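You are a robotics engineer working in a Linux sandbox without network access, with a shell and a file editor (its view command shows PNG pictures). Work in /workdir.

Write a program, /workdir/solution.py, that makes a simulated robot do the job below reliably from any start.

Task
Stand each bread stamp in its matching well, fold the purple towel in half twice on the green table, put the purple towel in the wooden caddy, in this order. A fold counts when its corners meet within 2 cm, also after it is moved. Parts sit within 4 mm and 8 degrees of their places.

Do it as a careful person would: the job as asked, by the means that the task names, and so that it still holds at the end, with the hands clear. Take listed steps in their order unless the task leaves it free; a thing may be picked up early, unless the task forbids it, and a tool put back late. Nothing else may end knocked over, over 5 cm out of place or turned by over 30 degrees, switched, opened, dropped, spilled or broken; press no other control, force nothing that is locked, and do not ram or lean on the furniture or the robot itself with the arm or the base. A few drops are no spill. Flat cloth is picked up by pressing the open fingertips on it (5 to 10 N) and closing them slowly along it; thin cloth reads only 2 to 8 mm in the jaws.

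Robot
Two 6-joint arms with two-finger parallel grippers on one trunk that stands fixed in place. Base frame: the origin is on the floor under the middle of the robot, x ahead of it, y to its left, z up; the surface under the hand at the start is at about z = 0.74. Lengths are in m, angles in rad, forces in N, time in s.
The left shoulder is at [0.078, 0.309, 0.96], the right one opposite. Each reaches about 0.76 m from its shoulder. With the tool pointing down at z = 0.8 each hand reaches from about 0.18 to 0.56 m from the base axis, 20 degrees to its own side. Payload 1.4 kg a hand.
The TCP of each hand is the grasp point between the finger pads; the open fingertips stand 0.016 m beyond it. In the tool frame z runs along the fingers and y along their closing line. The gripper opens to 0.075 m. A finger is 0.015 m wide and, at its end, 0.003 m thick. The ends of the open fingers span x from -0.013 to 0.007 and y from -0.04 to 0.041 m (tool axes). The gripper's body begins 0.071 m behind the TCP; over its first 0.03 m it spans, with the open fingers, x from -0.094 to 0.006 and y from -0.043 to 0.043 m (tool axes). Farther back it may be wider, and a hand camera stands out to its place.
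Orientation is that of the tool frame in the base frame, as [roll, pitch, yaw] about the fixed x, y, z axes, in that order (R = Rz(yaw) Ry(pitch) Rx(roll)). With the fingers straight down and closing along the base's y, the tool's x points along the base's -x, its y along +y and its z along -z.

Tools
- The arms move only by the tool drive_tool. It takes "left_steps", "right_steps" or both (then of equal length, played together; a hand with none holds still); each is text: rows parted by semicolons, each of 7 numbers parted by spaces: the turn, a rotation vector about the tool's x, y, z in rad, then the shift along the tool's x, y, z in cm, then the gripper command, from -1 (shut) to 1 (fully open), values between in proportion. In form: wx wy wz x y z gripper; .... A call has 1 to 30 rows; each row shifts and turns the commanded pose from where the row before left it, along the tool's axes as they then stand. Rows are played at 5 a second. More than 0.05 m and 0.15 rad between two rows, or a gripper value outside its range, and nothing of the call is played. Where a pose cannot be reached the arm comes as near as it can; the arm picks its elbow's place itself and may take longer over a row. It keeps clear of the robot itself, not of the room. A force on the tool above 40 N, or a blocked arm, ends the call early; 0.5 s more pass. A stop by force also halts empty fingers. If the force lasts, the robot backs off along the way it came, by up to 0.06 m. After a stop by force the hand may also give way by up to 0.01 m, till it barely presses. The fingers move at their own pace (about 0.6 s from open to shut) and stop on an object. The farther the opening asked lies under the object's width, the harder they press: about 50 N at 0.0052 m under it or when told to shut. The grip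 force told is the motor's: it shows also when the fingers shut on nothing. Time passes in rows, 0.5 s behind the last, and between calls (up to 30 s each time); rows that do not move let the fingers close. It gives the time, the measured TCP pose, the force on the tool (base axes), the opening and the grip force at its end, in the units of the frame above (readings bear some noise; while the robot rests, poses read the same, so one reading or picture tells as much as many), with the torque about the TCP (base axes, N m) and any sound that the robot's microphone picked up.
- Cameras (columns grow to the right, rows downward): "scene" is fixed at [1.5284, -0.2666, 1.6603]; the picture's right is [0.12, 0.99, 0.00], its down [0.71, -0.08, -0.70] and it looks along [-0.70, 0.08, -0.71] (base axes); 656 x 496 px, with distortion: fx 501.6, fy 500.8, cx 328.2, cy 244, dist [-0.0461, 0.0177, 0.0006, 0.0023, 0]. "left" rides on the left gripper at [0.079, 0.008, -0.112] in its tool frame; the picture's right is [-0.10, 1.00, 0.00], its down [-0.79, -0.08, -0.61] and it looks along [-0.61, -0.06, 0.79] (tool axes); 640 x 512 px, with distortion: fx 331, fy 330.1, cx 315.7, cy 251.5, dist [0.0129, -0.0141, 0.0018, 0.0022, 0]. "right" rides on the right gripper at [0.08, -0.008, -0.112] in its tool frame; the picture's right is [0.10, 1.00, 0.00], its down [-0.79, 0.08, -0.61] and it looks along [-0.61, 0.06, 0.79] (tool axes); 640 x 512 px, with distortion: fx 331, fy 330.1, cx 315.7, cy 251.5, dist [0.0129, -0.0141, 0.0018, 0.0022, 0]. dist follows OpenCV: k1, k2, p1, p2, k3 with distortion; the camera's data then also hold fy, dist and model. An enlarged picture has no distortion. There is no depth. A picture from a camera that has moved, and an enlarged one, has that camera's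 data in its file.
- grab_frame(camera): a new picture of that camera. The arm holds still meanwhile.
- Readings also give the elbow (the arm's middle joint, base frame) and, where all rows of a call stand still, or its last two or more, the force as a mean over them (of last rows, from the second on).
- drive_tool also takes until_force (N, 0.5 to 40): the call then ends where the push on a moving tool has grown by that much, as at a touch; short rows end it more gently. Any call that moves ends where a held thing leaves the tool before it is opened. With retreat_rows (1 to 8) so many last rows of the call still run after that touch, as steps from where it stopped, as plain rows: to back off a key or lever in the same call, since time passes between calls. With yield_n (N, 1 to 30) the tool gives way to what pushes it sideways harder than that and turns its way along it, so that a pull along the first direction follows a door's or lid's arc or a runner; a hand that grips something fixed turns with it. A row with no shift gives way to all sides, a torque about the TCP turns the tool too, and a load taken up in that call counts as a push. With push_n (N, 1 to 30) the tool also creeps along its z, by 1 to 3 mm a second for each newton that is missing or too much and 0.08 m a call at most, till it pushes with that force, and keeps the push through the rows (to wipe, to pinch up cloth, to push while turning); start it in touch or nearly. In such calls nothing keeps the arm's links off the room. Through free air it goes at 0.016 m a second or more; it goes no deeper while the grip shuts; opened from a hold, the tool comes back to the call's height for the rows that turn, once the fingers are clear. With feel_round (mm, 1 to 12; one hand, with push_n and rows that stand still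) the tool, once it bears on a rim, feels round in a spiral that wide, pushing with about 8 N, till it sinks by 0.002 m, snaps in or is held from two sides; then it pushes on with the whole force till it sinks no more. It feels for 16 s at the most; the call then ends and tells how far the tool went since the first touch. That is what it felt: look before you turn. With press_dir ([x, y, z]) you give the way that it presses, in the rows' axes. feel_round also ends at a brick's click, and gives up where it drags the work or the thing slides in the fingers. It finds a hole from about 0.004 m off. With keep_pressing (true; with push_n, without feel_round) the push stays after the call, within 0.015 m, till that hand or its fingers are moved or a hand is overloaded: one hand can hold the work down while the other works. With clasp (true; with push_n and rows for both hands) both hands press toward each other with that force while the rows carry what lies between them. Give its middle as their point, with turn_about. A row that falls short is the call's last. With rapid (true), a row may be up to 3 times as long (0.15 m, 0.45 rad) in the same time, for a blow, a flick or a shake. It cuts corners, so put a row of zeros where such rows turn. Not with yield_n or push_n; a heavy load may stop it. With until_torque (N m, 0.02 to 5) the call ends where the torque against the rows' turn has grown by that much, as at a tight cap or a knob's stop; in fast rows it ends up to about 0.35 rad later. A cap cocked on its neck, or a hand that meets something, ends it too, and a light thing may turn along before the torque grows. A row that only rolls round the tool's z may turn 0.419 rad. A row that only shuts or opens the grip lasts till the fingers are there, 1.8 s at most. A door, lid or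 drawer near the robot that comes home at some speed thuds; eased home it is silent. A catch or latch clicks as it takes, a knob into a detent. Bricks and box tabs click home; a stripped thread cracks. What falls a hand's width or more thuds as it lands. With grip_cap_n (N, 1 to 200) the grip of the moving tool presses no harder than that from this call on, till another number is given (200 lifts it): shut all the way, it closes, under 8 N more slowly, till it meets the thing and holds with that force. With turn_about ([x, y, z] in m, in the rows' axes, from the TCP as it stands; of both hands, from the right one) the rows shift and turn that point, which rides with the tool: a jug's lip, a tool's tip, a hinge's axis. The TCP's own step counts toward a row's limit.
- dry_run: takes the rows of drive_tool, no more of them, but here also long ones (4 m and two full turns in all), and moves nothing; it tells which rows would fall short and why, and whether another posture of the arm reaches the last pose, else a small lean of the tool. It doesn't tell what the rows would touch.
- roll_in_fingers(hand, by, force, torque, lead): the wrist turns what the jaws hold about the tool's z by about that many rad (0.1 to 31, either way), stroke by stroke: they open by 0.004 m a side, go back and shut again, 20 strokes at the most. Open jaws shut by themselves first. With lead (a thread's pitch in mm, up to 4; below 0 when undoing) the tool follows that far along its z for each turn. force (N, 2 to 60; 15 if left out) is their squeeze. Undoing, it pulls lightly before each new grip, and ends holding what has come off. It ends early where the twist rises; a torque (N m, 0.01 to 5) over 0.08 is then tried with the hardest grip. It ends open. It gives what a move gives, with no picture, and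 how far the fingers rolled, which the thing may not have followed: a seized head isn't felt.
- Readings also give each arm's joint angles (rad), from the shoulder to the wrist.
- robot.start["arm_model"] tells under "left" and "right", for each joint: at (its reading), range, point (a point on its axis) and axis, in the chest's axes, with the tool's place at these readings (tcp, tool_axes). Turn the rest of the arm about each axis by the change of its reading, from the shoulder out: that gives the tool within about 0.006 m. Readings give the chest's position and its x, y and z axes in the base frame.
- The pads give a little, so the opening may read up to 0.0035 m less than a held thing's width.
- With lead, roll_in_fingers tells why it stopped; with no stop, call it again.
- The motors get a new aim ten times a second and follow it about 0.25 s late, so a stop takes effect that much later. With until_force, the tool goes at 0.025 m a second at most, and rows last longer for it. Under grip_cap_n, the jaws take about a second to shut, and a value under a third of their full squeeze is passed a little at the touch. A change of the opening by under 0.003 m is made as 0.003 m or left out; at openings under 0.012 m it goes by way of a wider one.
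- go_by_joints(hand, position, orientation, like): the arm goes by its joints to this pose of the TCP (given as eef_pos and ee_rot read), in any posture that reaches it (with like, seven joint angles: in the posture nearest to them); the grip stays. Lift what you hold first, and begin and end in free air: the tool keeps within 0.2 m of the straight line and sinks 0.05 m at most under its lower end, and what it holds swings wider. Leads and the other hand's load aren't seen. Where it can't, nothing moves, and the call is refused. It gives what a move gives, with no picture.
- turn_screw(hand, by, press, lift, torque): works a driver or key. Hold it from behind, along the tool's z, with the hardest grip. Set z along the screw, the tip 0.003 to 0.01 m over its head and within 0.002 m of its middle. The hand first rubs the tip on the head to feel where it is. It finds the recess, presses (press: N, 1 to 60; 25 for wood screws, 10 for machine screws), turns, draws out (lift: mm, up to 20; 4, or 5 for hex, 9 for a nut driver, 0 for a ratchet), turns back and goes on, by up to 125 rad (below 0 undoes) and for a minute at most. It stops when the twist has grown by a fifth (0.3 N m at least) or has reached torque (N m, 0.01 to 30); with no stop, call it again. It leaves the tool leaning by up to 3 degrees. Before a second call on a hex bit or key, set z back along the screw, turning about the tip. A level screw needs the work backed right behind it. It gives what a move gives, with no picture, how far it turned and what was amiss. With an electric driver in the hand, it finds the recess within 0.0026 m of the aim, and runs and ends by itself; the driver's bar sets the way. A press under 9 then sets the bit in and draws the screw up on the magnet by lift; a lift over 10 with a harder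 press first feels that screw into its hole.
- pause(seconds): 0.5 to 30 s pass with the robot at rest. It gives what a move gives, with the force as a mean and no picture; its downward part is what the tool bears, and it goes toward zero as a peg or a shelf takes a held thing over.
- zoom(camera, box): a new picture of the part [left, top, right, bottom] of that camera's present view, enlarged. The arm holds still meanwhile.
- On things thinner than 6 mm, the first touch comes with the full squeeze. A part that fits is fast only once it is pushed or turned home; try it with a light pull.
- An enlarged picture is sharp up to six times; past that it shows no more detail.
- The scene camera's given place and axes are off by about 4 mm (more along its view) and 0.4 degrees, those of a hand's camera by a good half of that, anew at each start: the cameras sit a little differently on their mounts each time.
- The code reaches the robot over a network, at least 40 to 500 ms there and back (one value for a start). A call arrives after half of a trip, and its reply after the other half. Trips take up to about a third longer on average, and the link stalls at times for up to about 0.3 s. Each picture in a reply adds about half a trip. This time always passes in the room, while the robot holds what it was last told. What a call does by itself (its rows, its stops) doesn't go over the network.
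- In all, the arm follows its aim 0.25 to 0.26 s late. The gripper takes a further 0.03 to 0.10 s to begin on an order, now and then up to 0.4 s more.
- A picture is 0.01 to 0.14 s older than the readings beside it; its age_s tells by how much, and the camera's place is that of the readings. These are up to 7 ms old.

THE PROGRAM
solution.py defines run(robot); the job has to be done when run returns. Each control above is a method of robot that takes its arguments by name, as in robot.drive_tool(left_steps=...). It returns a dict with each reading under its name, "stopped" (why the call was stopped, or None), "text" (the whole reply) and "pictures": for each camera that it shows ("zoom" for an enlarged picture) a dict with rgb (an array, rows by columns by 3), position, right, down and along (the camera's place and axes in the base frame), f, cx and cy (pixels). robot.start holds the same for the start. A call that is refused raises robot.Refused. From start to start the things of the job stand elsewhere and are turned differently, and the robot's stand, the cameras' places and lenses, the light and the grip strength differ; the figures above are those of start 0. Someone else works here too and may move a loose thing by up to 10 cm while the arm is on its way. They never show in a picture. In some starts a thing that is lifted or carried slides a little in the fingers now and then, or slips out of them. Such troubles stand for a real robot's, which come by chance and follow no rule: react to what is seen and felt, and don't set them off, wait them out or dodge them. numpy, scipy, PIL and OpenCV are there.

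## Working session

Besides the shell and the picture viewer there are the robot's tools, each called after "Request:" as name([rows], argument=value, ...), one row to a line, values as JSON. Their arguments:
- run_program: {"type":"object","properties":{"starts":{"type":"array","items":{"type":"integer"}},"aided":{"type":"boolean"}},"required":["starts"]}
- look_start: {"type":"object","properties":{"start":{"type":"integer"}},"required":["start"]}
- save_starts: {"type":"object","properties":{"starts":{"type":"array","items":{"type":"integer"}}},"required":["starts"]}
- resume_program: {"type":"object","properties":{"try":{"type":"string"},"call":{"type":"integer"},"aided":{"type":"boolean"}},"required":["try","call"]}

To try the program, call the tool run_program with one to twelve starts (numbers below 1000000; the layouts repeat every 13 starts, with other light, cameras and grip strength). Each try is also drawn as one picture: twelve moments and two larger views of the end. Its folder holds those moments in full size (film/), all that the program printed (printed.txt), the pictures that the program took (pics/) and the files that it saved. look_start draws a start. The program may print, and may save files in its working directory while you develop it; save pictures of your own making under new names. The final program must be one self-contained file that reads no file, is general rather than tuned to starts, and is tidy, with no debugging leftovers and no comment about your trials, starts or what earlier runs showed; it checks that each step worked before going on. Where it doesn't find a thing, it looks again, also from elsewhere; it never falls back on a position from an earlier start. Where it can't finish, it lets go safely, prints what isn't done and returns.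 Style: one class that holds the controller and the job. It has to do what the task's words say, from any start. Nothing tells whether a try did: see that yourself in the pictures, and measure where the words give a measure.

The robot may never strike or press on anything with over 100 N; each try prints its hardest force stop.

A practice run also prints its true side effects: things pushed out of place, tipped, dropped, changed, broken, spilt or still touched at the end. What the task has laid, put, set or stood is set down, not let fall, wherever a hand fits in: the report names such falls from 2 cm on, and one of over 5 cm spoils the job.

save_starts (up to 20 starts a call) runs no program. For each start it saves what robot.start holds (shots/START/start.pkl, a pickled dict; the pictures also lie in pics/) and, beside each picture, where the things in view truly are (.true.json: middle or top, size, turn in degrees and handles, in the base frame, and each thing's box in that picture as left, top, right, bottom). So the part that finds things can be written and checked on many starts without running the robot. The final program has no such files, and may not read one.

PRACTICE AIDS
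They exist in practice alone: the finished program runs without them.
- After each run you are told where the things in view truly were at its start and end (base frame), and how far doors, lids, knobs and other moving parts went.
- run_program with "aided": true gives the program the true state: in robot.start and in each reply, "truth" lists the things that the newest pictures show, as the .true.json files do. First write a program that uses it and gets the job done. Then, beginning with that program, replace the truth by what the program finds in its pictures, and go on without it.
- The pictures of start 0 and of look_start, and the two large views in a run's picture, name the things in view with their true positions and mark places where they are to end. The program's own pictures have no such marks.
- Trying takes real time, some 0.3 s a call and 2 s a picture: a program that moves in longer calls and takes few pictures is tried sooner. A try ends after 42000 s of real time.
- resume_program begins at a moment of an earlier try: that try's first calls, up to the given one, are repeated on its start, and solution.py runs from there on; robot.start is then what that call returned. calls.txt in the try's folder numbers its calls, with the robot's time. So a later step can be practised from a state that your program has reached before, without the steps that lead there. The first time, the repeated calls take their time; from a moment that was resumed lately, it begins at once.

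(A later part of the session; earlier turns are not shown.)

```bash
cd /workdir/src; cat b_job.py; cat c_towel.py; cat dev_tail.py
```

```text
# ---------------------------------------------------------------- the controller and the job

class Job:
    def __init__(self, robot):
        self.robot, self.reading = robot, robot.start
        self.bias = {hand: np.zeros(6) for hand in SIDE}
        self.aim = {hand: self.read_pose(hand) for hand in SIDE}
        self.goal = {hand: Step(*self.aim[hand], FULL_OPENING, 0.0) for hand in SIDE}
        self.scene_fix = np.eye(3), np.zeros(3)
        self.mount_fix = {hand: np.zeros(3) for hand in SIDE}
        self.overview = self.caddy = self.table_corner = None

    # ---- moving

    def read_pose(self, hand):
        return np.array(self.reading[hand + "_eef_pos"]), Rotation.from_euler("xyz", self.reading[hand + "_ee_rot"]).as_matrix()

    def width(self, hand):
        return self.reading[hand + "_width"]

    def calibrated(self, hand, pose):
        return pose_of(hand, joints_of(hand, *pose)[0] + self.bias[hand])

    def pose(self, hand):
        """Where the tool truly is."""
        return self.calibrated(hand, self.read_pose(hand))

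    def room(self, hand, position, axes):
        """The room to the limits of reach at a true pose; below 0 the pose can't be reached."""
        q, room = joints_of(hand, position, axes)
        return min(room, joints_of(hand, *pose_of(hand, q - self.bias[hand]))[1])

    def drive(self, plans, pace=0.045, **options):
        """Leads one hand or both through lists of steps; returns why the robot stopped, or None."""
        rows = {hand: [self.goal[hand]] for hand in plans}
        for stage in zip(*plans.values()):
            count = 1
            for hand, wish in zip(plans, stage):
                start = rows[hand][-1]
                end = start._replace(**{name: value for name, value in wish._asdict().items() if value is not None})
                rows[hand].append(end)
                count = max(count, wish.rows or 1, np.linalg.norm(end.position - start.position) / pace + abs(end.push - start.push) / 4,
                            np.linalg.norm(turn_between(start.axes, end.axes)) / 0.135)
            for row in rows.values():
                row[-1:] = [between(*row[-2:], part) for part in np.linspace(0, 1, int(np.ceil(count)) + 1)[1:]]
        for hand, row in rows.items():
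            if min(self.room(hand, step.position, step.axes) for step in row[1:]) < -0.02:
                raise Trouble(f"the {hand} hand can't reach that far")
        for first in range(1, len(row), 30):
            steps = {hand + "_steps": ";".join(self.row_to(hand, step) for step in row[first:first + 30]) for hand, row in rows.items()}
            self.reading = self.robot.drive_tool(**steps, **options)
            stop = self.reading["stopped"] or ("out of reach" if "out of reach" in self.reading["text"] else None)
            if stop:
                for hand in plans:
                    self.take_over(hand)
                return stop
        return None

    def row_to(self, hand, step):
        """The row that leads on to a step. To push down, the soft joints are aimed as far past it as they will yield."""
        q = joints_of(hand, step.position, step.axes)[0]
        if step.push:
            heights = np.array([fingertips(*pose_of(hand, q + 1e-4 * one))[2] for one in np.eye(7, 6)])
            q = q - step.push * (heights[:6] - heights[6]) / 1e-4 / JOINT_STIFFNESS
        (position, axes), (old_position, old_axes) = pose_of(hand, q - self.bias[hand]), self.aim[hand]
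        self.aim[hand], self.goal[hand] = (position, axes), step
        row = *turn_between(old_axes, axes), *(100 * (position - old_position) @ old_axes), 2 * step.opening / FULL_OPENING - 1
        return " ".join(f"{value:.5f}" for value in row)

    def take_over(self, hand):
        """Goes on from where the tool is, as the robot does after a stop."""
        self.aim[hand] = self.read_pose(hand)
        self.goal[hand] = Step(*self.pose(hand), self.goal[hand].opening, 0.0)

    def swing(self, targets):
        """Steps that lead each hand to its target by even turns of the joints."""
        joints = {hand: [joints_of(hand, *step[:2])[0] for step in (self.goal[hand], target)] for hand, target in targets.items()}
        count = int(max(abs(last - first).max() for first, last in joints.values()) / 0.25) + 2
        return {hand: [Step(*pose_of(hand, q), targets[hand].opening) for q in np.linspace(first, last, count)[1:]]
                for hand, (first, last) in joints.items()}

    def rest_pose(self, hand):
        position = np.array([0.24, 0.42 * SIDE[hand], 1.06])
        return position, tool_axes(heading(position - shoulder(hand)), 0.3)

    def park(self, *hands):
        self.drive(self.swing({hand: Step(*self.rest_pose(hand), FULL_OPENING) for hand in hands}))

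    # ---- looking

    def scene_view(self, point=None, width=None):
        """A picture from the scene camera: all of it, or enlarged to this width around a point."""
        if point is None:
            picture = self.robot.grab_frame(camera="scene")["pictures"]["scene"]
        else:
            size = np.array(self.overview.image.shape[1::-1])
            half = np.minimum(width * self.overview.K[0, 0] / np.linalg.norm(point - self.overview.t) / 2, size[0] / 2) * size / size[0]
            middle = np.clip(project(self.overview, point), half, size - half)
            picture = self.robot.zoom(camera="scene", box=[int(value) for value in (*(middle - half), *(middle + half))])["pictures"]["zoom"]
        view = make_view(picture)
        view.R, view.t = self.scene_fix[0] @ view.R, view.t + self.scene_fix[1]
        if point is None:
            self.overview = view
        return view

    def hand_view(self, hand):
        view = make_view(self.robot.grab_frame(camera=hand)["pictures"][hand])
        position, axes = self.read_pose(hand)
        view.hand, view.joints = hand, joints_of(hand, position, axes)[0]
        view.mount = axes.T @ view.R, (view.t - position) @ axes
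        view.R, view.t = self.hand_camera(view, self.bias[hand])
        return view

    def hand_camera(self, view, bias):
        position, axes = pose_of(view.hand, view.joints + bias)
        return axes @ view.mount[0], position + axes @ (view.mount[1] + self.mount_fix[view.hand])

    def look_at(self, hand, point, distance, tilt=0.0, roll=0.0):
        """A hand's picture that has the point in the part that the fingers leave free."""
        for tilt, distance in product(np.arange(tilt, 1.2, 0.1), distance + np.arange(3) * 0.05):
            axes = tool_axes(heading(point - shoulder(hand)), tilt, roll)
            position = point - axes @ (distance * np.array([-0.34, 0, 0.94]) + [0.079, 0, -0.112])
            if position[2] > TABLE_Z + 0.15 and self.room(hand, position, axes) > 0.08:
                self.drive(self.swing({hand: Step(position, axes, FULL_OPENING)}))
                return self.hand_view(hand)
        raise Trouble(f"the {hand} hand has no view of {point.round(2)}")

    # ---- calibration

    def find_caddy(self):
        """Finds the caddy with the scene camera; returns the enlarged view of it."""
        axes, origin = find_rectangle(self.scene_view(), (WOOD, WHITE), (0.145, 0.14), TABLE_Z + 0.015)
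        view, fits = self.scene_view(origin, 0.62), []
        for quarter in range(4):
            caddy = caddy_body(axes @ turn(quarter * np.pi / 2 * Z), origin)
            caddy.t = on_level(view, project(view, origin) + best_shift(view, caddy, 24)[0], TABLE_Z)
            fits.append((align_flat([view], caddy).count, caddy))
        count, self.caddy = max(fits, key=lambda fit: fit[0])
        if count < 170:
            raise Trouble("the caddy was not found")
        return view

    def calibrate(self):
        """Finds the joints' offsets, the caddy's place and the scene camera's error, from views of the caddy."""
        self.park(*SIDE)
        scene, sightings = self.find_caddy(), []
        for hand in (RIGHT, LEFT):
            for distance, tilt, roll in ((0.36, 0.0, 0.0), (0.3, 0.5, 0.8), (0.32, 0.4, -0.8)):
                view = self.look_at(hand, placed(self.caddy, 0.03 * Y), distance, tilt, roll)
                fit = align_camera(view, self.caddy, 50)
                if fit.share > 0.4 and fit.count > 120:
                    spread = np.linalg.inv(fit.certainty) + np.diag(np.repeat([0.003, 0.001], 3) ** 2)
                    sightings.append((view, np.linalg.cholesky(np.linalg.inv(spread)).T))
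                    self.fit_bias(sightings, False)
            self.park(hand)
        if min(sum(view.hand == hand for view, _ in sightings) for hand in SIDE) < 2:
            raise Trouble("the hands' cameras don't see the caddy well")
        self.mount_fix = {hand: mount_error([view for view, _ in sightings if view.hand == hand]) for hand in SIDE}
        axes, origin = scene.R, scene.t
        self.fit_bias(sightings, True)
        align_camera(scene, self.caddy, 40, (0.01, 0.01))
        self.scene_fix = scene.R @ axes.T @ self.scene_fix[0], scene.t - origin + self.scene_fix[1]
        self.table_corner = near_right_corner(self.scene_view(), self.caddy.t)

    def fit_bias(self, sightings, move_caddy):
        """Fits the joints' offsets, and a shift and turn of the caddy, to the cameras' sightings of it."""
        middle = self.caddy.t

        def residuals(values):
            spin, shift = turn(values[14] * Z), np.array([*values[12:14], 0])
            misses = [values / np.r_[np.tile([0.012, 0.012, 0.012, 0.022, 0.022, 0.035], 2), 0.01, 0.008, 0.003]]
            for view, weight in sightings:
                axes, origin = self.hand_camera(view, values[:6] if view.hand == LEFT else values[6:12])
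                misses.append(weight @ np.r_[turn_between(spin @ view.R, axes), origin - spin @ (view.t - middle) - middle - shift])
            return np.concatenate(misses)

        solution = least_squares(residuals, np.zeros(15), x_scale=0.01)
        self.fit_log = solution
        self.bias = {LEFT: solution.x[:6], RIGHT: solution.x[6:12]}
        for hand in SIDE:
            self.goal[hand] = Step(*self.calibrated(hand, self.aim[hand]), *self.goal[hand][2:])
        if move_caddy:
            self.caddy.R, self.caddy.t = turn(solution.x[14] * Z) @ self.caddy.R, middle + [*solution.x[12:14], 0]


    # ---- handling cloth

    def tip(self, hand):
        return fingertips(*self.pose(hand))

    def cloth_axes(self, hand, points, across, least=0.0):
        """The most upright tool whose jaws close level along a direction and that reaches all the points."""
        choices = []
        for sign, tilt in product((1, -1), np.arange(-0.6, 0.61, 0.05)):
            axes = tool_axes(heading(sign * across) - np.pi / 2, tilt)
            room = min(self.room(hand, *tips_at(point, axes)[:2]) for point in points)
            choices.append((abs(tilt - least) + 20 * max(0, 0.08 - room) + 0.05 * abs(joints_of(hand, points[0], axes)[0][5]), room, axes))
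        _, room, axes = min(choices, key=lambda choice: choice[0])
        return axes if room > 0.02 else None

    def find_towel(self):
        """The flat towel's middle and the direction of its short sides, from its far edge."""
        middle = self.table_corner + [0.2, 0.28, 0]
        view = self.scene_view(middle, 0.75)
        points = towel_points(view, middle)
        if len(points) < 0.5 * TOWEL_WIDTH * TOWEL_LENGTH * 1e6:
            raise Trouble("the towel is not seen lying open")
        far_left, far_right = corner_of(points, X + Y), corner_of(points, X - Y)
        along = unit(far_left - far_right)
        across = np.cross(along, Z)
        whole = np.linalg.norm(far_left - far_right) > TOWEL_LENGTH - 0.015
        far = (far_left + far_right) / 2 if whole else far_left - TOWEL_LENGTH / 2 * along
        return Record(view=view, middle=far - TOWEL_WIDTH / 2 * across, across=across, along=along, whole=whole, points=points)

    def drag_towel(self, towel, shift):
        """Slides the towel, with the right hand's open fingers pressed on the side that leads."""
        spots = [towel.middle + (TOWEL_LENGTH / 2 - 0.05) * np.sign(shift @ towel.along) * towel.along + part * towel.across
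                 for part in np.arange(-0.11, 0.111, 0.01)]
        for spot in sorted(spots, key=lambda spot: -unit(spot - towel.middle) @ shift):
            axes = self.cloth_axes(RIGHT, [spot + 0.03 * Z, spot + shift + 0.03 * Z], towel.along)
            if min(spot[0], spot[0] + shift[0]) > self.table_corner[0] + 0.035 and axes is not None:
                break
        else:
            raise Trouble("the towel can't be slid within reach")
        self.drive(self.swing({RIGHT: tips_at(spot + 0.04 * Z, axes, 0.05)}))
        self.drive({RIGHT: [tips_at(spot + 0.005 * Z, axes), tips_at(spot - 0.002 * Z, axes, push=5, rows=2),
                            tips_at(spot + shift - 0.002 * Z, axes), Step(rows=1), Step(push=0), tips_at(spot + shift + 0.04 * Z, axes)]}, pace=0.03)

    def pinch(self, spots, axes, gap, inward=None):
        """Presses the open fingertips on the cloth and closes them along it; inward keeps the finger on that side still."""
        def closed(hand, opening, **more):
            slide = inward[hand] * (gap - opening) / 2 if inward else 0
            return tips_at(spots[hand] - 0.002 * Z + slide, axes[hand], opening, **more)

        self.drive({hand: [tips_at(spots[hand] + 0.006 * Z, axes[hand], gap), closed(hand, gap, push=8, rows=3),
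                           closed(hand, 0.012, rows=6), closed(hand, 0.0), Step(rows=2)] for hand in spots})
        for _ in range(3):
            weak = [hand for hand in spots if self.reading[hand + "_grip_force"] < 15]
            if weak:
                self.drive({hand: [Step(opening=0.008), Step(opening=0.0), Step(rows=2)] for hand in weak})

import builtins, os, pickle, time
np.set_printoptions(precision=4, suppress=True, linewidth=170)
def log(*a):
    with open('log.txt', 'a') as f: builtins.print(*a, file=f)
def things(r): return {t['name'] + ('_top' if 'top' in t else ''): t for t in r.get('truth', [])}
def start_no(): return int(os.getcwd().split('start')[-1].split('_')[0])
class Spy:
    def __init__(s, robot): s.r = robot; s.start = robot.start; s.Refused = robot.Refused; s.truth = things(robot.start); s.n = 0; s.pics = []
    def __getattr__(s, name):
        def call(**kw):
            r = getattr(s.r, name)(**kw); s.n += 1; s.truth.update(things(r)); s.last = r
            x = [l for l in r['text'].split('\n') if not l.startswith(('left_', 'right_', 'chest', 'clock', 'left joints', 'right joints'))]
            if x and name == 'drive_tool': log('  TEXT', s.n, ' '.join(x)[:300])
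            return r
        return call
class Dev(Job):
    def __init__(s, robot):
        super().__init__(Spy(robot))
    def drive(s, *a, **k):
        r = super().drive(*a, **k)
        if s.overview is not None: s.save()
        return r
    def show(s, *hands, tag=''):
        for h in hands:
            p, R = s.pose(h); g, G = s.goal[h][:2]
            dq = joints_of(h, *s.read_pose(h))[0] - joints_of(h, *s.aim[h])[0]
            log(tag, '#%d' % s.robot.n, h[0], 't', s.reading['clock'], p, 'err', ((p - g) * 1000).round(1), np.degrees(G @ turn_between(G, R)).round(1), 'dq', (dq * 1000).round(), 'F', s.reading[h + '_force'], 'w', s.width(h), s.reading[h + '_grip_force'])
    def towel(s, tag=''):
        t = s.robot.truth['purple towel']
        C = np.array(t['own_corners']); D = np.linalg.norm(C[:, None] - C[None], axis=2)
        log('TOWEL', tag, '#%d' % s.robot.n, C.round(3).tolist(), 'd01,02,03,12,13,23', (D[np.triu_indices(4, 1)] * 1000).round(), 'top', t['top_z'], 'open', t['lies_open'])
        return C
    def save(s, name='state.pkl'):
        pickle.dump({k: v for k, v in s.__dict__.items() if k not in ('robot', 'reading', 'fit_log') and not k.startswith('overview')} | dict(goal={h: tuple(g) for h, g in s.goal.items()}, overview=Record(K=s.overview.K, R=s.overview.R, t=s.overview.t, image=np.zeros((*s.overview.image.shape[:2], 0)))), open('%03d_' % s.robot.n + name, 'wb'))
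    def load(s, f):
        d = pickle.load(open(f, 'rb')); s.__dict__.update(d)
        if 'goal' not in d: s.goal = {h: Step(*s.calibrated(h, s.aim[h]), s.opening[h], 0.0) for h in SIDE}
        else: s.goal = {h: Step(*g) for h, g in d['goal'].items()}
    def z(s, p, w=0.6, tag=''):
        s.scene_view(np.array(p, float), w); return s.towel(tag)

def _leaned(s, h, p, base, room=0.1):
    way = np.cross(unit(flat(p) - flat(shoulder(h))), Z)
    for t in np.arange(0, 1.3, 0.02):
        R = turn(t * way) @ base
        if s.room(h, p - R @ FINGERTIP, R) > room: break
    return R
Dev.leaned = _leaned
def _corners(s, p, w, tag): return [flat(c) for c in s.z(p, w, tag) + s.off]
Dev.corners = _corners
EOF_MARK = 0
def _strip(j, mid):
    view = j.scene_view(np.array(mid), 0.6); P = towel_points(view, mid, 0.003)
    K = [corner_of(P, s * X + u * Y) for s, u in ((1, 1), (-1, 1), (-1, -1), (1, -1))]
    j.towel('strip'); log('K', np.array(K)[:, :2].round(3).tolist())
    return view, P, K
Dev.strip = _strip
def tilted(j, h, p, az, least, room=0.1):
    way = np.cross(unit(flat(p) - flat(shoulder(h))), Z)
    for t in np.arange(least, 1.3, 0.02):
        R = turn(t * way) @ tool_axes(az, 0)
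        if j.room(h, p - R @ FINGERTIP, R) > room: break
    return tips_at(p, R, push=0)
def dry(j, plans):
    aim, goal = dict(j.aim), dict(j.goal)
    k = {h + '_steps': ';'.join(j.row_to(h, s._replace(opening=0.0)) for s in plans[h]) for h in plans}
    j.aim, j.goal = aim, goal
    return j.robot.dry_run(**k)
def shovel(j, h, edge, inward, base, s=0.035, lead=0.015, rise=0.005, most=0.45, push=6, n=6):
    """outer tip slides on the table from lead outside the edge to s inside it; inner tip stays rise above the table"""
    def st(g, z=-0.002, **k):
        a = min(most, np.arcsin(min(1, rise / max(g, 1e-3)))); R = turn(a * np.cross(inward, Z)) @ base
        way = R[:, 1] * np.sign(R[:, 1] @ inward); inner = edge + s * inward
        return tips_at(inner + (z + g * np.sin(a)) * Z - g / 2 * way, R, g, **k)
    g0 = s + lead
    j.drive({h: [st(g0, 0.02), st(g0, 0.006), st(g0, push=push, rows=3)] + [st(g) for g in np.linspace(g0, 0.008, n + 1)[1:]] + [Step(opening=0.0), Step(rows=2)]})
    if j.reading[h + '_grip_force'] < 15: log('weak'); j.drive({h: [Step(opening=0.008), Step(opening=0.0), Step(rows=2)]})
    return st(0.008)
def roll_up(j, edge, inward, base, s=0.038, lead=0.01, rise=0.003, most=0.2, push=10, n=6, keep=1.0, hover=True):
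    """keep=1: outer finger stays, keep=0: inner finger stays"""
    g0 = s + lead
    def st(h, g, z=-0.002, **k):
        a = min(most, np.arcsin(min(1, rise / max(g, 1e-3)))); R = turn(a * np.cross(inward[h], Z)) @ base[h]
        way = R[:, 1] * np.sign(R[:, 1] @ inward[h]); outer = edge[h] + (-lead + (1 - keep) * (g0 - g)) * inward[h]
        return tips_at(outer + z * Z + g / 2 * way, R, g, **k)
    if hover: j.drive(j.swing({h: st(h, g0, 0.04) for h in edge}))
    j.drive({h: [st(h, g0, 0.02), st(h, g0, 0.007), st(h, g0, push=push, rows=3)] + [st(h, g) for g in np.linspace(g0, 0.01, n + 1)[1:]] + [Step(opening=0.0), Step(rows=2)] for h in edge})
    weak = [h for h in edge if j.reading[h + '_grip_force'] < 15]
    if weak: log('weak', weak); j.drive({h: [Step(opening=0.008), Step(opening=0.0), Step(rows=2)] for h in weak})
    return {h: st(h, 0.01) for h in edge}
```

```bash
cd /workdir/src; for f in e9 e32 e33 e24 e23 e16 e18 e31 e30; do echo "=== $f"; cat $f.py; done
```

```text
=== e9
def run(robot):
    j = Dev(robot); t0 = time.time(); j.calibrate(); log('mount', j.mount_fix, 'corner', j.table_corner, j.caddy.t)
    j.off = j.caddy.t - flat(j.robot.truth['wooden caddy']['centre']); j.save()
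    near = j.table_corner[0]; reach = TOWEL_LENGTH / 2 - 0.055
    for k in range(3):
        T = j.find_towel(); C = j.towel('seen') + j.off; log('middle', T.middle, flat(C.mean(0)), heading(T.across), T.whole)
        goal = flat([near + 0.075 + reach * abs(T.along[0]), j.caddy.t[1] - 0.165 - TOWEL_LENGTH / 2 * T.along[1] - TOWEL_WIDTH / 2 * abs(T.across[1])])
        M = {h: T.middle + SIDE[h] * reach * T.along for h in SIDE}
        A = {h: j.cloth_axes(h, [M[h] + 0.03 * Z], T.across) for h in SIDE}
        if T.whole and A[LEFT] is not None and A[RIGHT] is not None and A[LEFT][2, 2] < -0.86: break
        shift = goal - T.middle; shift[0] = max(shift[0], -0.07); log('drag', shift)
        j.drag_towel(T, shift); j.park(RIGHT)
    log([A[h][:, 2] for h in SIDE])
    j.drive(j.swing({h: tips_at(M[h] + 0.03 * Z, A[h], 0.04) for h in SIDE}))
    for h in SIDE:
        s, q = cloth_shift(j.hand_view(h), T.view, M[h]); log(h, 'shift', s, q); M[h] = M[h] + s
    j.M, j.A, j.T = M, A, Record(middle=T.middle, across=T.across, along=T.along); j.save()
    j.pinch(M, A, 0.04); j.show(*SIDE, tag='pinched')
    j.drive({h: [tips_at(M[h] + 0.02 * Z, A[h], push=0, rows=3)] for h in SIDE})
    ym = j.caddy.t[1] - 0.41
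    def at(h, x, z): return flat([x, ym + SIDE[h] * reach]) + z * Z
    R = {h: turn(-heading(T.across) * Z) @ A[h] for h in SIDE}
    def go(P, **kw):
        log(j.drive({h: [tips_at(at(h, *p), R[h]) for p in P] for h in SIDE}, **kw)); j.show(*SIDE)
    go([(T.middle[0] - 0.06, 0.13), (near - 0.03, 0.17)], pace=0.03); j.z([0.3, ym, 0.83], 0.6, 'hang'); j.R = R; j.save()
    go([(near - 0.03, 0.05)], pace=0.03); j.z([0.3, ym, 0.76], 0.6, 'low')
    go([(near + 0.10, 0.035), (near + 0.17, 0.015)], pace=0.02); j.z([0.35, ym, 0.74], 0.6, 'laid'); j.save()
    j.drive({h: [tips_at(at(h, near + 0.185, 0.012), R[h], 0.03, rows=2), tips_at(at(h, near + 0.2, 0.015), R[h]), tips_at(at(h, near + 0.18, 0.06), R[h])] for h in SIDE})
    j.park(*SIDE); j.z([0.38, ym, 0.74], 0.55, 'folded'); j.save(); log('real', time.time() - t0)
=== e32
def run(robot):
    j = Dev(robot); j.load('/workdir/runs/018_start4/026_state.pkl'); t0 = time.time()
    M, A, T = j.M, j.A, j.T; near = 0.276; reach = TOWEL_LENGTH / 2 - 0.055
    aim = dict(M)
    for k in range(3):
        j.drive({h: [tips_at(aim[h] + 0.008 * Z, A[h], 0.04, 0.0), tips_at(aim[h] - 0.002 * Z, A[h], push=3, rows=2)] for h in SIDE})
        e = {h: flat(j.tip(h)) - M[h] for h in SIDE}; log('touch', e)
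        if max(abs(e[h] @ T.across) for h in SIDE) < 0.0015: break
        aim = {h: aim[h] - e[h] for h in SIDE}
    j.drive({h: [Step(push=8, rows=2), Step(opening=0.012, rows=6), Step(opening=0.0), Step(rows=2)] for h in SIDE}); j.show(*SIDE, tag='pinched')
    weak = [h for h in SIDE if j.reading[h + '_grip_force'] < 15]
    if weak: log('weak', weak); j.drive({h: [Step(opening=0.008), Step(opening=0.0), Step(rows=2)] for h in weak})
    ym = j.caddy.t[1] - 0.41
    def at(h, x, z): return flat([x, ym + SIDE[h] * reach]) + z * Z
    R = {h: turn(-heading(T.across) * Z) @ A[h] for h in SIDE}
    j.drive({h: [tips_at(M[h] + 0.02 * Z, A[h], push=0, rows=3)] + [tips_at(at(h, *p), R[h]) for p in [(T.middle[0] - 0.06, 0.13), (near - 0.03, 0.17), (near - 0.03, 0.05)]] for h in SIDE}, pace=0.03); j.z([0.3, ym, 0.76], 0.6, 'low')
    x = near + 0.094
    j.drive({h: [tips_at(at(h, *p), R[h]) for p in [(near + 0.04, 0.035), (x, 0.015)]] for h in SIDE}, pace=0.02); j.z([0.35, ym, 0.74], 0.6, 'laid')
    j.drive({h: [tips_at(at(h, x + 0.012, 0.012), R[h], 0.024, rows=2), tips_at(at(h, x + 0.03, 0.012), R[h], rows=2), tips_at(at(h, x + 0.02, 0.065), R[h])] for h in SIDE})
    j.park(*SIDE); view, P, K = j.strip([0.35, ym, 0.74])
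    mid = flat([P[:, 0].max() - 0.08, ym]); hem = border_of(P, mid, -Y); far = border_of(P, hem + 0.04 * Y, X); log('scene hem', hem, 'far', far)
    log('left end', border_of(P, mid, Y), border_of(P, border_of(P, mid, Y) - 0.04 * Y, X))
    j.drive(j.swing({RIGHT: tips_at(flat([far[0] - 0.01, hem[1] + 0.015]) + 0.08 * Z, tool_axes(0, 0), 0.075)}))
    Q = towel_points(j.hand_view(RIGHT), hem, 0.004); j.hem = border_of(Q, flat([far[0] - 0.08, hem[1]]), -Y); j.far = border_of(Q, j.hem + 0.03 * Y, X); log('hand hem', j.hem, 'far', j.far); j.save()
    log('real', time.time() - t0)
=== e33
def fold2(j, ym):
    view, P, K = j.strip([0.35, ym, 0.74])
    mid = flat([P[:, 0].max() - 0.08, ym]); hem = border_of(P, mid, -Y); far = border_of(P, hem + 0.03 * Y, X); log('scene hem', hem, 'far', far)
    tail = border_of(P, border_of(P, mid, Y) - 0.03 * Y, X); log('left end', border_of(P, mid, Y), tail)
    A = tool_axes(0, 0)
    j.drive(j.swing({RIGHT: tips_at(flat([far[0] - 0.03, hem[1] + 0.015]) + 0.09 * Z, A, 0.075)}))
    Q = towel_points(j.hand_view(RIGHT), hem, 0.004); hem = border_of(Q, flat([far[0] - 0.08, hem[1]]), -Y); far2 = border_of(Q, hem + 0.03 * Y, X); log('hand hem', hem, 'far', far2)
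    s, gap, inset, y_open = 0.038, 0.048, 0.075, -0.085
    B = flat([far2[0] - inset, hem[1] + s]); M = B - gap / 2 * Y; line = tail[0] + far2[0] - far[0] - inset
    j.drive({RIGHT: [tips_at(M + 0.02 * Z, A, gap), tips_at(M + 0.007 * Z, A), tips_at(M - 0.002 * Z, A, push=4, rows=2)]}); e = flat(j.tip(RIGHT)) - M; log('touch', e)
    j.drive({RIGHT: [Step(push=8), tips_at(B - 0.002 * Z - 0.006 * Y, A, 0.012, rows=6), tips_at(B - 0.002 * Z, A, 0.0), Step(rows=2)]}); j.show(RIGHT)
    if j.reading['right_grip_force'] < 15: log('weak'); j.drive({RIGHT: [Step(opening=0.008), Step(opening=0.0), Step(rows=2)]})
    def L(p, a, t, *r, **k):
        while j.room(RIGHT, *tips_at(p, turn(-a * X) @ tool_axes(0, t))[:2]) < 0.04: a -= 0.02
        return tips_at(p, turn(-a * X) @ tool_axes(0, t), *r, **k)
    E = flat([line, y_open - 0.05])
    j.drive({RIGHT: [tips_at(B + 0.02 * Z, A, push=0, rows=2), tips_at(flat([line, y_open - 0.35]) + 0.18 * Z, A), L(E - 0.2 * Y + 0.17 * Z, 0.05, 0.0), L(E - 0.12 * Y + 0.125 * Z, 0.15, 0.0)]}, pace=0.028)
    Q = towel_points(j.hand_view(RIGHT), E, 0.004); Q = Q[Q[:, 1] > E[1] - 0.05]; j.show(RIGHT); j.z([0.37, -0.17, 0.76], 0.35, 'half')
    hem = border_of(Q, E, Y); far = border_of(Q, hem - 0.03 * Y, X); log('tail', hem, far)
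    E = flat([far[0] - inset + e[0], hem[1] - s - e[1]]); log('E', E); j.E = E; j.save()
    j.drive({RIGHT: [L(E - 0.05 * Y + 0.055 * Z, 0.65, 0.1), L(E + 0.012 * Z, 0.9, 0.2)]}, pace=0.022); j.show(RIGHT); j.z([0.37, -0.17, 0.75], 0.35, 'down')
    j.drive({RIGHT: [L(E + 0.02 * Z, 0.9, 0.2, 0.03, rows=2), Step(rows=1), L(E + 0.025 * Z + 0.05 * Y, 0.7, 0.25, rows=3), L(E + 0.12 * Z + 0.05 * Y, 0.3, 0.3)]})
    j.park(RIGHT); return j.strip([0.37, -0.19, 0.75])
def run(robot):
    j = Dev(robot); j.load('/workdir/runs/044_start4/004_state.pkl'); t0 = time.time()
    M, A, T = j.M, j.A, j.T; near = 0.276; reach = TOWEL_LENGTH / 2 - 0.055
    ym = j.caddy.t[1] - 0.41
    def at(h, x, z): return flat([x, ym + SIDE[h] * reach]) + z * Z
    R = {h: turn(-heading(T.across) * Z) @ A[h] for h in SIDE}
    x = near + 0.116
    j.drive({h: [tips_at(at(h, *p), R[h]) for p in [(near + 0.05, 0.035), (x, 0.015)]] + [tips_at(at(h, x + 0.012, 0.012), R[h], 0.024, rows=2), tips_at(at(h, x + 0.03, 0.012), R[h], rows=2), tips_at(at(h, x + 0.02, 0.065), R[h])] for h in SIDE}, pace=0.02)
    j.park(*SIDE); fold2(j, ym)
    log('real', time.time() - t0)
=== e24
def run(robot):
    j = Dev(robot); j.load('/workdir/runs/033_start4/001_state.pkl'); t0 = time.time()
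    s, gap = 0.038, 0.048; A = tool_axes(0, 0); corner = flat([0.3229, -0.4595]); line = corner[0] + 0.072; y_open = -0.085
    B = flat([line, -0.461 + s]); M = B - gap / 2 * Y; j.rel = corner - B
    j.drive({RIGHT: [tips_at(M + 0.02 * Z, A, gap)]})
    j.pinch({RIGHT: M}, {RIGHT: A}, gap, {RIGHT: Y}); j.show(RIGHT); j.hand_view(RIGHT)
    j.drive({RIGHT: [tips_at(B + 0.02 * Z, A, push=0, rows=2), tips_at(flat([line, y_open - 0.35]) + 0.18 * Z, A)]}, pace=0.03)
    C = j.z([0.39, -0.3, 0.8], 0.55, 'up') + j.off; j.save()
    T = flat((C[0] + C[1]) / 2); E = T + [-j.rel[0], j.rel[1], 0]; log('E', E)
    def L(p, a, t, *r, **k):
        while j.room(RIGHT, *tips_at(p, turn(-a * X) @ tool_axes(0, t))[:2]) < 0.04: a -= 0.02
        return tips_at(p, turn(-a * X) @ tool_axes(0, t), *r, **k)
    j.drive({RIGHT: [L(E - 0.2 * Y + 0.17 * Z, 0.1, 0.0), L(E - 0.13 * Y + 0.125 * Z, 0.3, 0.05), L(E - 0.05 * Y + 0.055 * Z, 0.7, 0.1)]}, pace=0.025); j.z([0.39, -0.17, 0.76], 0.35, 'half')
    j.drive({RIGHT: [L(E + 0.012 * Z, 0.9, 0.2)]}, pace=0.02)
    j.show(RIGHT); j.z([0.39, -0.17, 0.75], 0.35, 'down'); j.save()
    j.drive({RIGHT: [L(E + 0.02 * Z, 0.9, 0.2, 0.03, rows=2), Step(rows=1), L(E + 0.025 * Z + 0.05 * Y, 0.7, 0.25, rows=3), L(E + 0.12 * Z + 0.05 * Y, 0.3, 0.3)]})
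    j.z([0.39, -0.19, 0.75], 0.35, 'folded')
    log('real', time.time() - t0)
=== e23
def run(robot):
    j = Dev(robot); j.load('/workdir/runs/034_start4/002_state.pkl'); t0 = time.time()
    line = 0.395; y_open = -0.085
    E = flat([0.3945, -0.111])
    def L(p, a, t, *r, **k):
        while j.room(RIGHT, *tips_at(p, turn(-a * X) @ tool_axes(0, t))[:2]) < 0.04: a -= 0.02
        return tips_at(p, turn(-a * X) @ tool_axes(0, t), *r, **k)
    j.drive({RIGHT: [L(E + [-0.005, -0.2, 0.17], 0.0, 0), L(E + [-0.015, -0.11, 0.115], 0.0, 0), L(E + [-0.02, -0.055, 0.065], 0.1, 0)]}, pace=0.025); j.z([0.39, -0.17, 0.76], 0.35, 'half')
    j.drive({RIGHT: [L(E + [-0.025, -0.005, 0.015], 0.3, 0)]}, pace=0.02); j.z([0.39, -0.17, 0.75], 0.35, 'down')
    j.drive({RIGHT: [L(E + [0, 0, 0.007], 0.4, 0)]}, pace=0.015); j.show(RIGHT); j.z([0.39, -0.17, 0.75], 0.35, 'drawn')
    j.drive({RIGHT: [L(E + 0.012 * Z, 0.4, 0.0, 0.03, rows=2), Step(rows=1), L(E + 0.03 * Z + 0.04 * Y, 0.4, 0.1, rows=3), L(E + 0.12 * Z + 0.04 * Y, 0.1, 0.3)]})
    j.z([0.39, -0.19, 0.75], 0.35, 'folded')
    log('real', time.time() - t0)
=== e16
def run(robot):
    j = Dev(robot); j.load('/workdir/runs/024_start4/004_state.pkl'); t0 = time.time()
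    view, P, K = j.strip([0.41, -0.21, 0.74]); C = j.towel() + j.off
    err = K[2] - flat(C.mean(0)); log('err', err, 'off', j.off)
    P = P - err; K = [k - err for k in K]
    gap = 0.065
    yr = K[2][1] + 0.025; xr = P[abs(P[:, 1] - yr) < 0.01][:, 0].max()
    inward = {LEFT: unit(-X - Y), RIGHT: -X}
    B = {LEFT: K[0] + 0.045 * inward[LEFT], RIGHT: flat([xr - 0.042, yr])}
    M = {h: B[h] - gap / 2 * inward[h] for h in SIDE}
    base = {LEFT: tool_axes(-np.pi / 4, 0), RIGHT: tool_axes(np.pi / 2, 0)}
    A = {LEFT: j.leaned(LEFT, M[LEFT] + 0.0 * Z, base[LEFT], 0.12), RIGHT: tool_axes(np.pi / 2, 0.3)}
    A[LEFT] = tool_axes(-np.pi / 4, np.arccos(-A[LEFT][2, 2]))
    A = {h: turn(0.07 * np.cross(inward[h], Z)) @ A[h] for h in SIDE}
    log(B, [A[h][:, 2] for h in SIDE], [(A[h][:, 1] * np.sign(A[h][:, 1] @ inward[h])) for h in SIDE])
    span = np.linalg.norm(B[LEFT] - B[RIGHT]); a0 = heading(B[LEFT] - B[RIGHT]); m0 = (B[LEFT] + B[RIGHT]) / 2
    wall = j.caddy.t[1] - 0.137; cx = j.caddy.t[0]
    def at(h, m, a, least=0.0):
        if h == RIGHT: least = max(least, 0.35)
        p = m + SIDE[h] * span / 2 * level(a)
        spin = (a - a0) * (0.75 if h == LEFT else 1)
        return tips_at(p, j.leaned(h, p, turn(spin * Z) @ tool_axes(heading(-base[h][:, 0]), least)), push=0)
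    path = [(m0 + [-0.015, 0, 0.03], a0, 0.3), (m0 + [-0.07, 0, 0.15], a0, 0.3), (np.array([0.43, wall - 0.15, 0.9]), a0 / 2, 0.2), (np.array([cx, wall - 0.05, 0.885]), 0, 0)]
    path += [(np.array([cx, wall + dy, TABLE_Z + z]), 0, 0) for dy, z in ((0.02, 0.125), (0.06, 0.08), (0.1, 0.045), (0.135, 0.025))]
    for m, a, l in path: log([(round(j.room(h, *at(h, m, a, l)[:2]), 2), at(h, m, a, l).axes[:, 2].round(2), joints_of(h, *at(h, m, a, l)[:2])[0][5].round(2)) for h in SIDE])
    j.drive(j.swing({h: tips_at(M[h] + 0.05 * Z, A[h], gap) for h in SIDE})); j.drive({h: [tips_at(M[h] + 0.025 * Z, A[h])] for h in SIDE}); j.z([0.43, -0.2, 0.76], 0.4, 'hover')
    j.pinch(M, A, gap, inward); j.show(*SIDE); j.z([0.43, -0.2, 0.76], 0.4, 'pinched')
    def go(part, pace=0.03):
        log(j.drive({h: [at(h, *p) for p in part] for h in SIDE}, pace=pace)); j.show(*SIDE)
    go(path[:2]); j.z([0.4, -0.2, 0.83], 0.45, 'up')
    go(path[2:4]); j.z([cx, wall - 0.05, 0.83], 0.45, 'turned')
    go(path[4:], 0.02); j.z([cx, wall + 0.1, 0.76], 0.45, 'laid')
    j.drive({h: [Step(opening=0.025, rows=2), at(h, path[-1][0] + [0, 0.02, -0.005], 0), at(h, path[-1][0] + [0, -0.01, 0.1], 0)] for h in SIDE}, pace=0.025)
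    j.park(RIGHT); j.park(LEFT); j.z([cx, wall + 0.1, 0.75], 0.4, 'in')
    log('real', time.time() - t0)
=== e18
def run(robot):
    j = Dev(robot); j.load('/workdir/runs/028_start4/007_state.pkl'); t0 = time.time()
    cx, cy = j.caddy.t[:2]; wall = cy - 0.137; span = 0.146
    path = [([0.385, -0.217, 0.9], 1, 0.5), ([0.42, wall - 0.2, 0.9], 0.75, 0.7), ([0.44, wall - 0.15, 0.9], 0.5, 0.8), ([cx - 0.01, wall - 0.1, 0.9], 0.25, 0.8), ([cx, wall - 0.05, 0.9], 0, 0.8)]
    path += [([cx, wall + dy, TABLE_Z + z], 0, l) for dy, z, l in ((0.02, 0.135, 0.8), (0.06, 0.085, 0.8), (0.1, 0.045, 0.72), (0.15, 0.025, 0.62))]
    az = {LEFT: (-110, -45), RIGHT: (5, 90)}
    def at(h, m, f, lean): return tilted(j, h, np.array(m) + SIDE[h] * span / 2 * level(f * np.pi / 2), np.radians(az[h][0] + f * (az[h][1] - az[h][0])), lean if h == RIGHT else 0.4 * f)
    def go(part, pace=0.03):
        log(j.drive({h: [at(h, *p) for p in part] for h in SIDE}, pace=pace)); j.show(*SIDE)
    go(path[:5]); j.z([cx, wall - 0.05, 0.83], 0.45, 'turned')
    go(path[5:7], 0.02); j.z([cx, wall + 0.03, 0.78], 0.45, 'wall')
    go(path[7:], 0.02); j.z([cx, wall + 0.1, 0.76], 0.45, 'laid')
    m = np.array(path[-1][0])
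    j.drive({h: [Step(opening=0.025, rows=2), at(h, m + [0, 0.015, -0.003], 0, 0.62), at(h, m + [0, 0.0, 0.1], 0, 0.7)] for h in SIDE}, pace=0.025); j.z([cx, wall + 0.1, 0.76], 0.45, 'open')
    j.park(RIGHT); j.park(LEFT); j.z([cx, wall + 0.1, 0.75], 0.4, 'in')
    log('real', time.time() - t0)
=== e31
def run(robot):
    j = Dev(robot); j.load('/workdir/runs/042_start4/004_state.pkl'); t0 = time.time()
    base = {LEFT: tool_axes(-np.pi / 2, 0.45), RIGHT: tool_axes(np.pi / 2, 0.05)}
    edge = {LEFT: flat([0.342, -0.128]), RIGHT: flat([0.3295, -0.298])}
    S = roll_up(j, edge, {h: X for h in SIDE}, base, s=0.04, lead=0.008, push=10, keep=1.0, hover=False); j.show(*SIDE)
    j.z([0.39, -0.21, 0.76], 0.35, 'grip'); j.hand_view(LEFT); j.hand_view(RIGHT)
    T = {h: fingertips(*S[h][:2]) for h in SIDE}
    j.drive({h: [tips_at(T[h] + 0.02 * Z, S[h].axes, push=0, rows=2), tips_at(T[h] + 0.08 * Z + 0.02 * X, S[h].axes)] for h in SIDE}, pace=0.03); j.show(*SIDE)
    j.z([0.39, -0.21, 0.78], 0.35, 'lift'); j.hand_view(LEFT); j.hand_view(RIGHT)
    log('real', time.time() - t0)
=== e30
def run(robot):
    j = Dev(robot); j.load('/workdir/runs/024_start4/004_state.pkl'); t0 = time.time()
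    view, P, K = j.strip([0.41, -0.21, 0.74]); C = j.towel() + j.off
    err = K[2] - flat(C.mean(0)); log('err', err, 'off', j.off); P = P - err
    base = {LEFT: tool_axes(-np.pi / 2, 0.25), RIGHT: tool_axes(np.pi / 2, 0.15)}
    ys = {LEFT: P[:, 1].max() - 0.022, RIGHT: C[:, 1].max() + 0.015}
    edge = {h: flat([P[abs(P[:, 1] - ys[h]) < 0.01][:, 0].min(), ys[h]]) for h in SIDE}; log(edge)
    j.drive(j.swing({h: tips_at(edge[h] + 0.015 * X + 0.06 * Z, base[h], 0.048) for h in SIDE}))
    for h in SIDE:
        Q = towel_points(j.hand_view(h), edge[h], 0.003); Q = Q[np.linalg.norm(Q - edge[h], axis=1) < 0.06]
        log(h, corner_of(Q, -X + SIDE[h] * Y), Q[abs(Q[:, 1] - ys[h]) < 0.01][:, 0].min())
    j.edge, j.base = edge, base; j.save()
    log('real', time.time() - t0)
```

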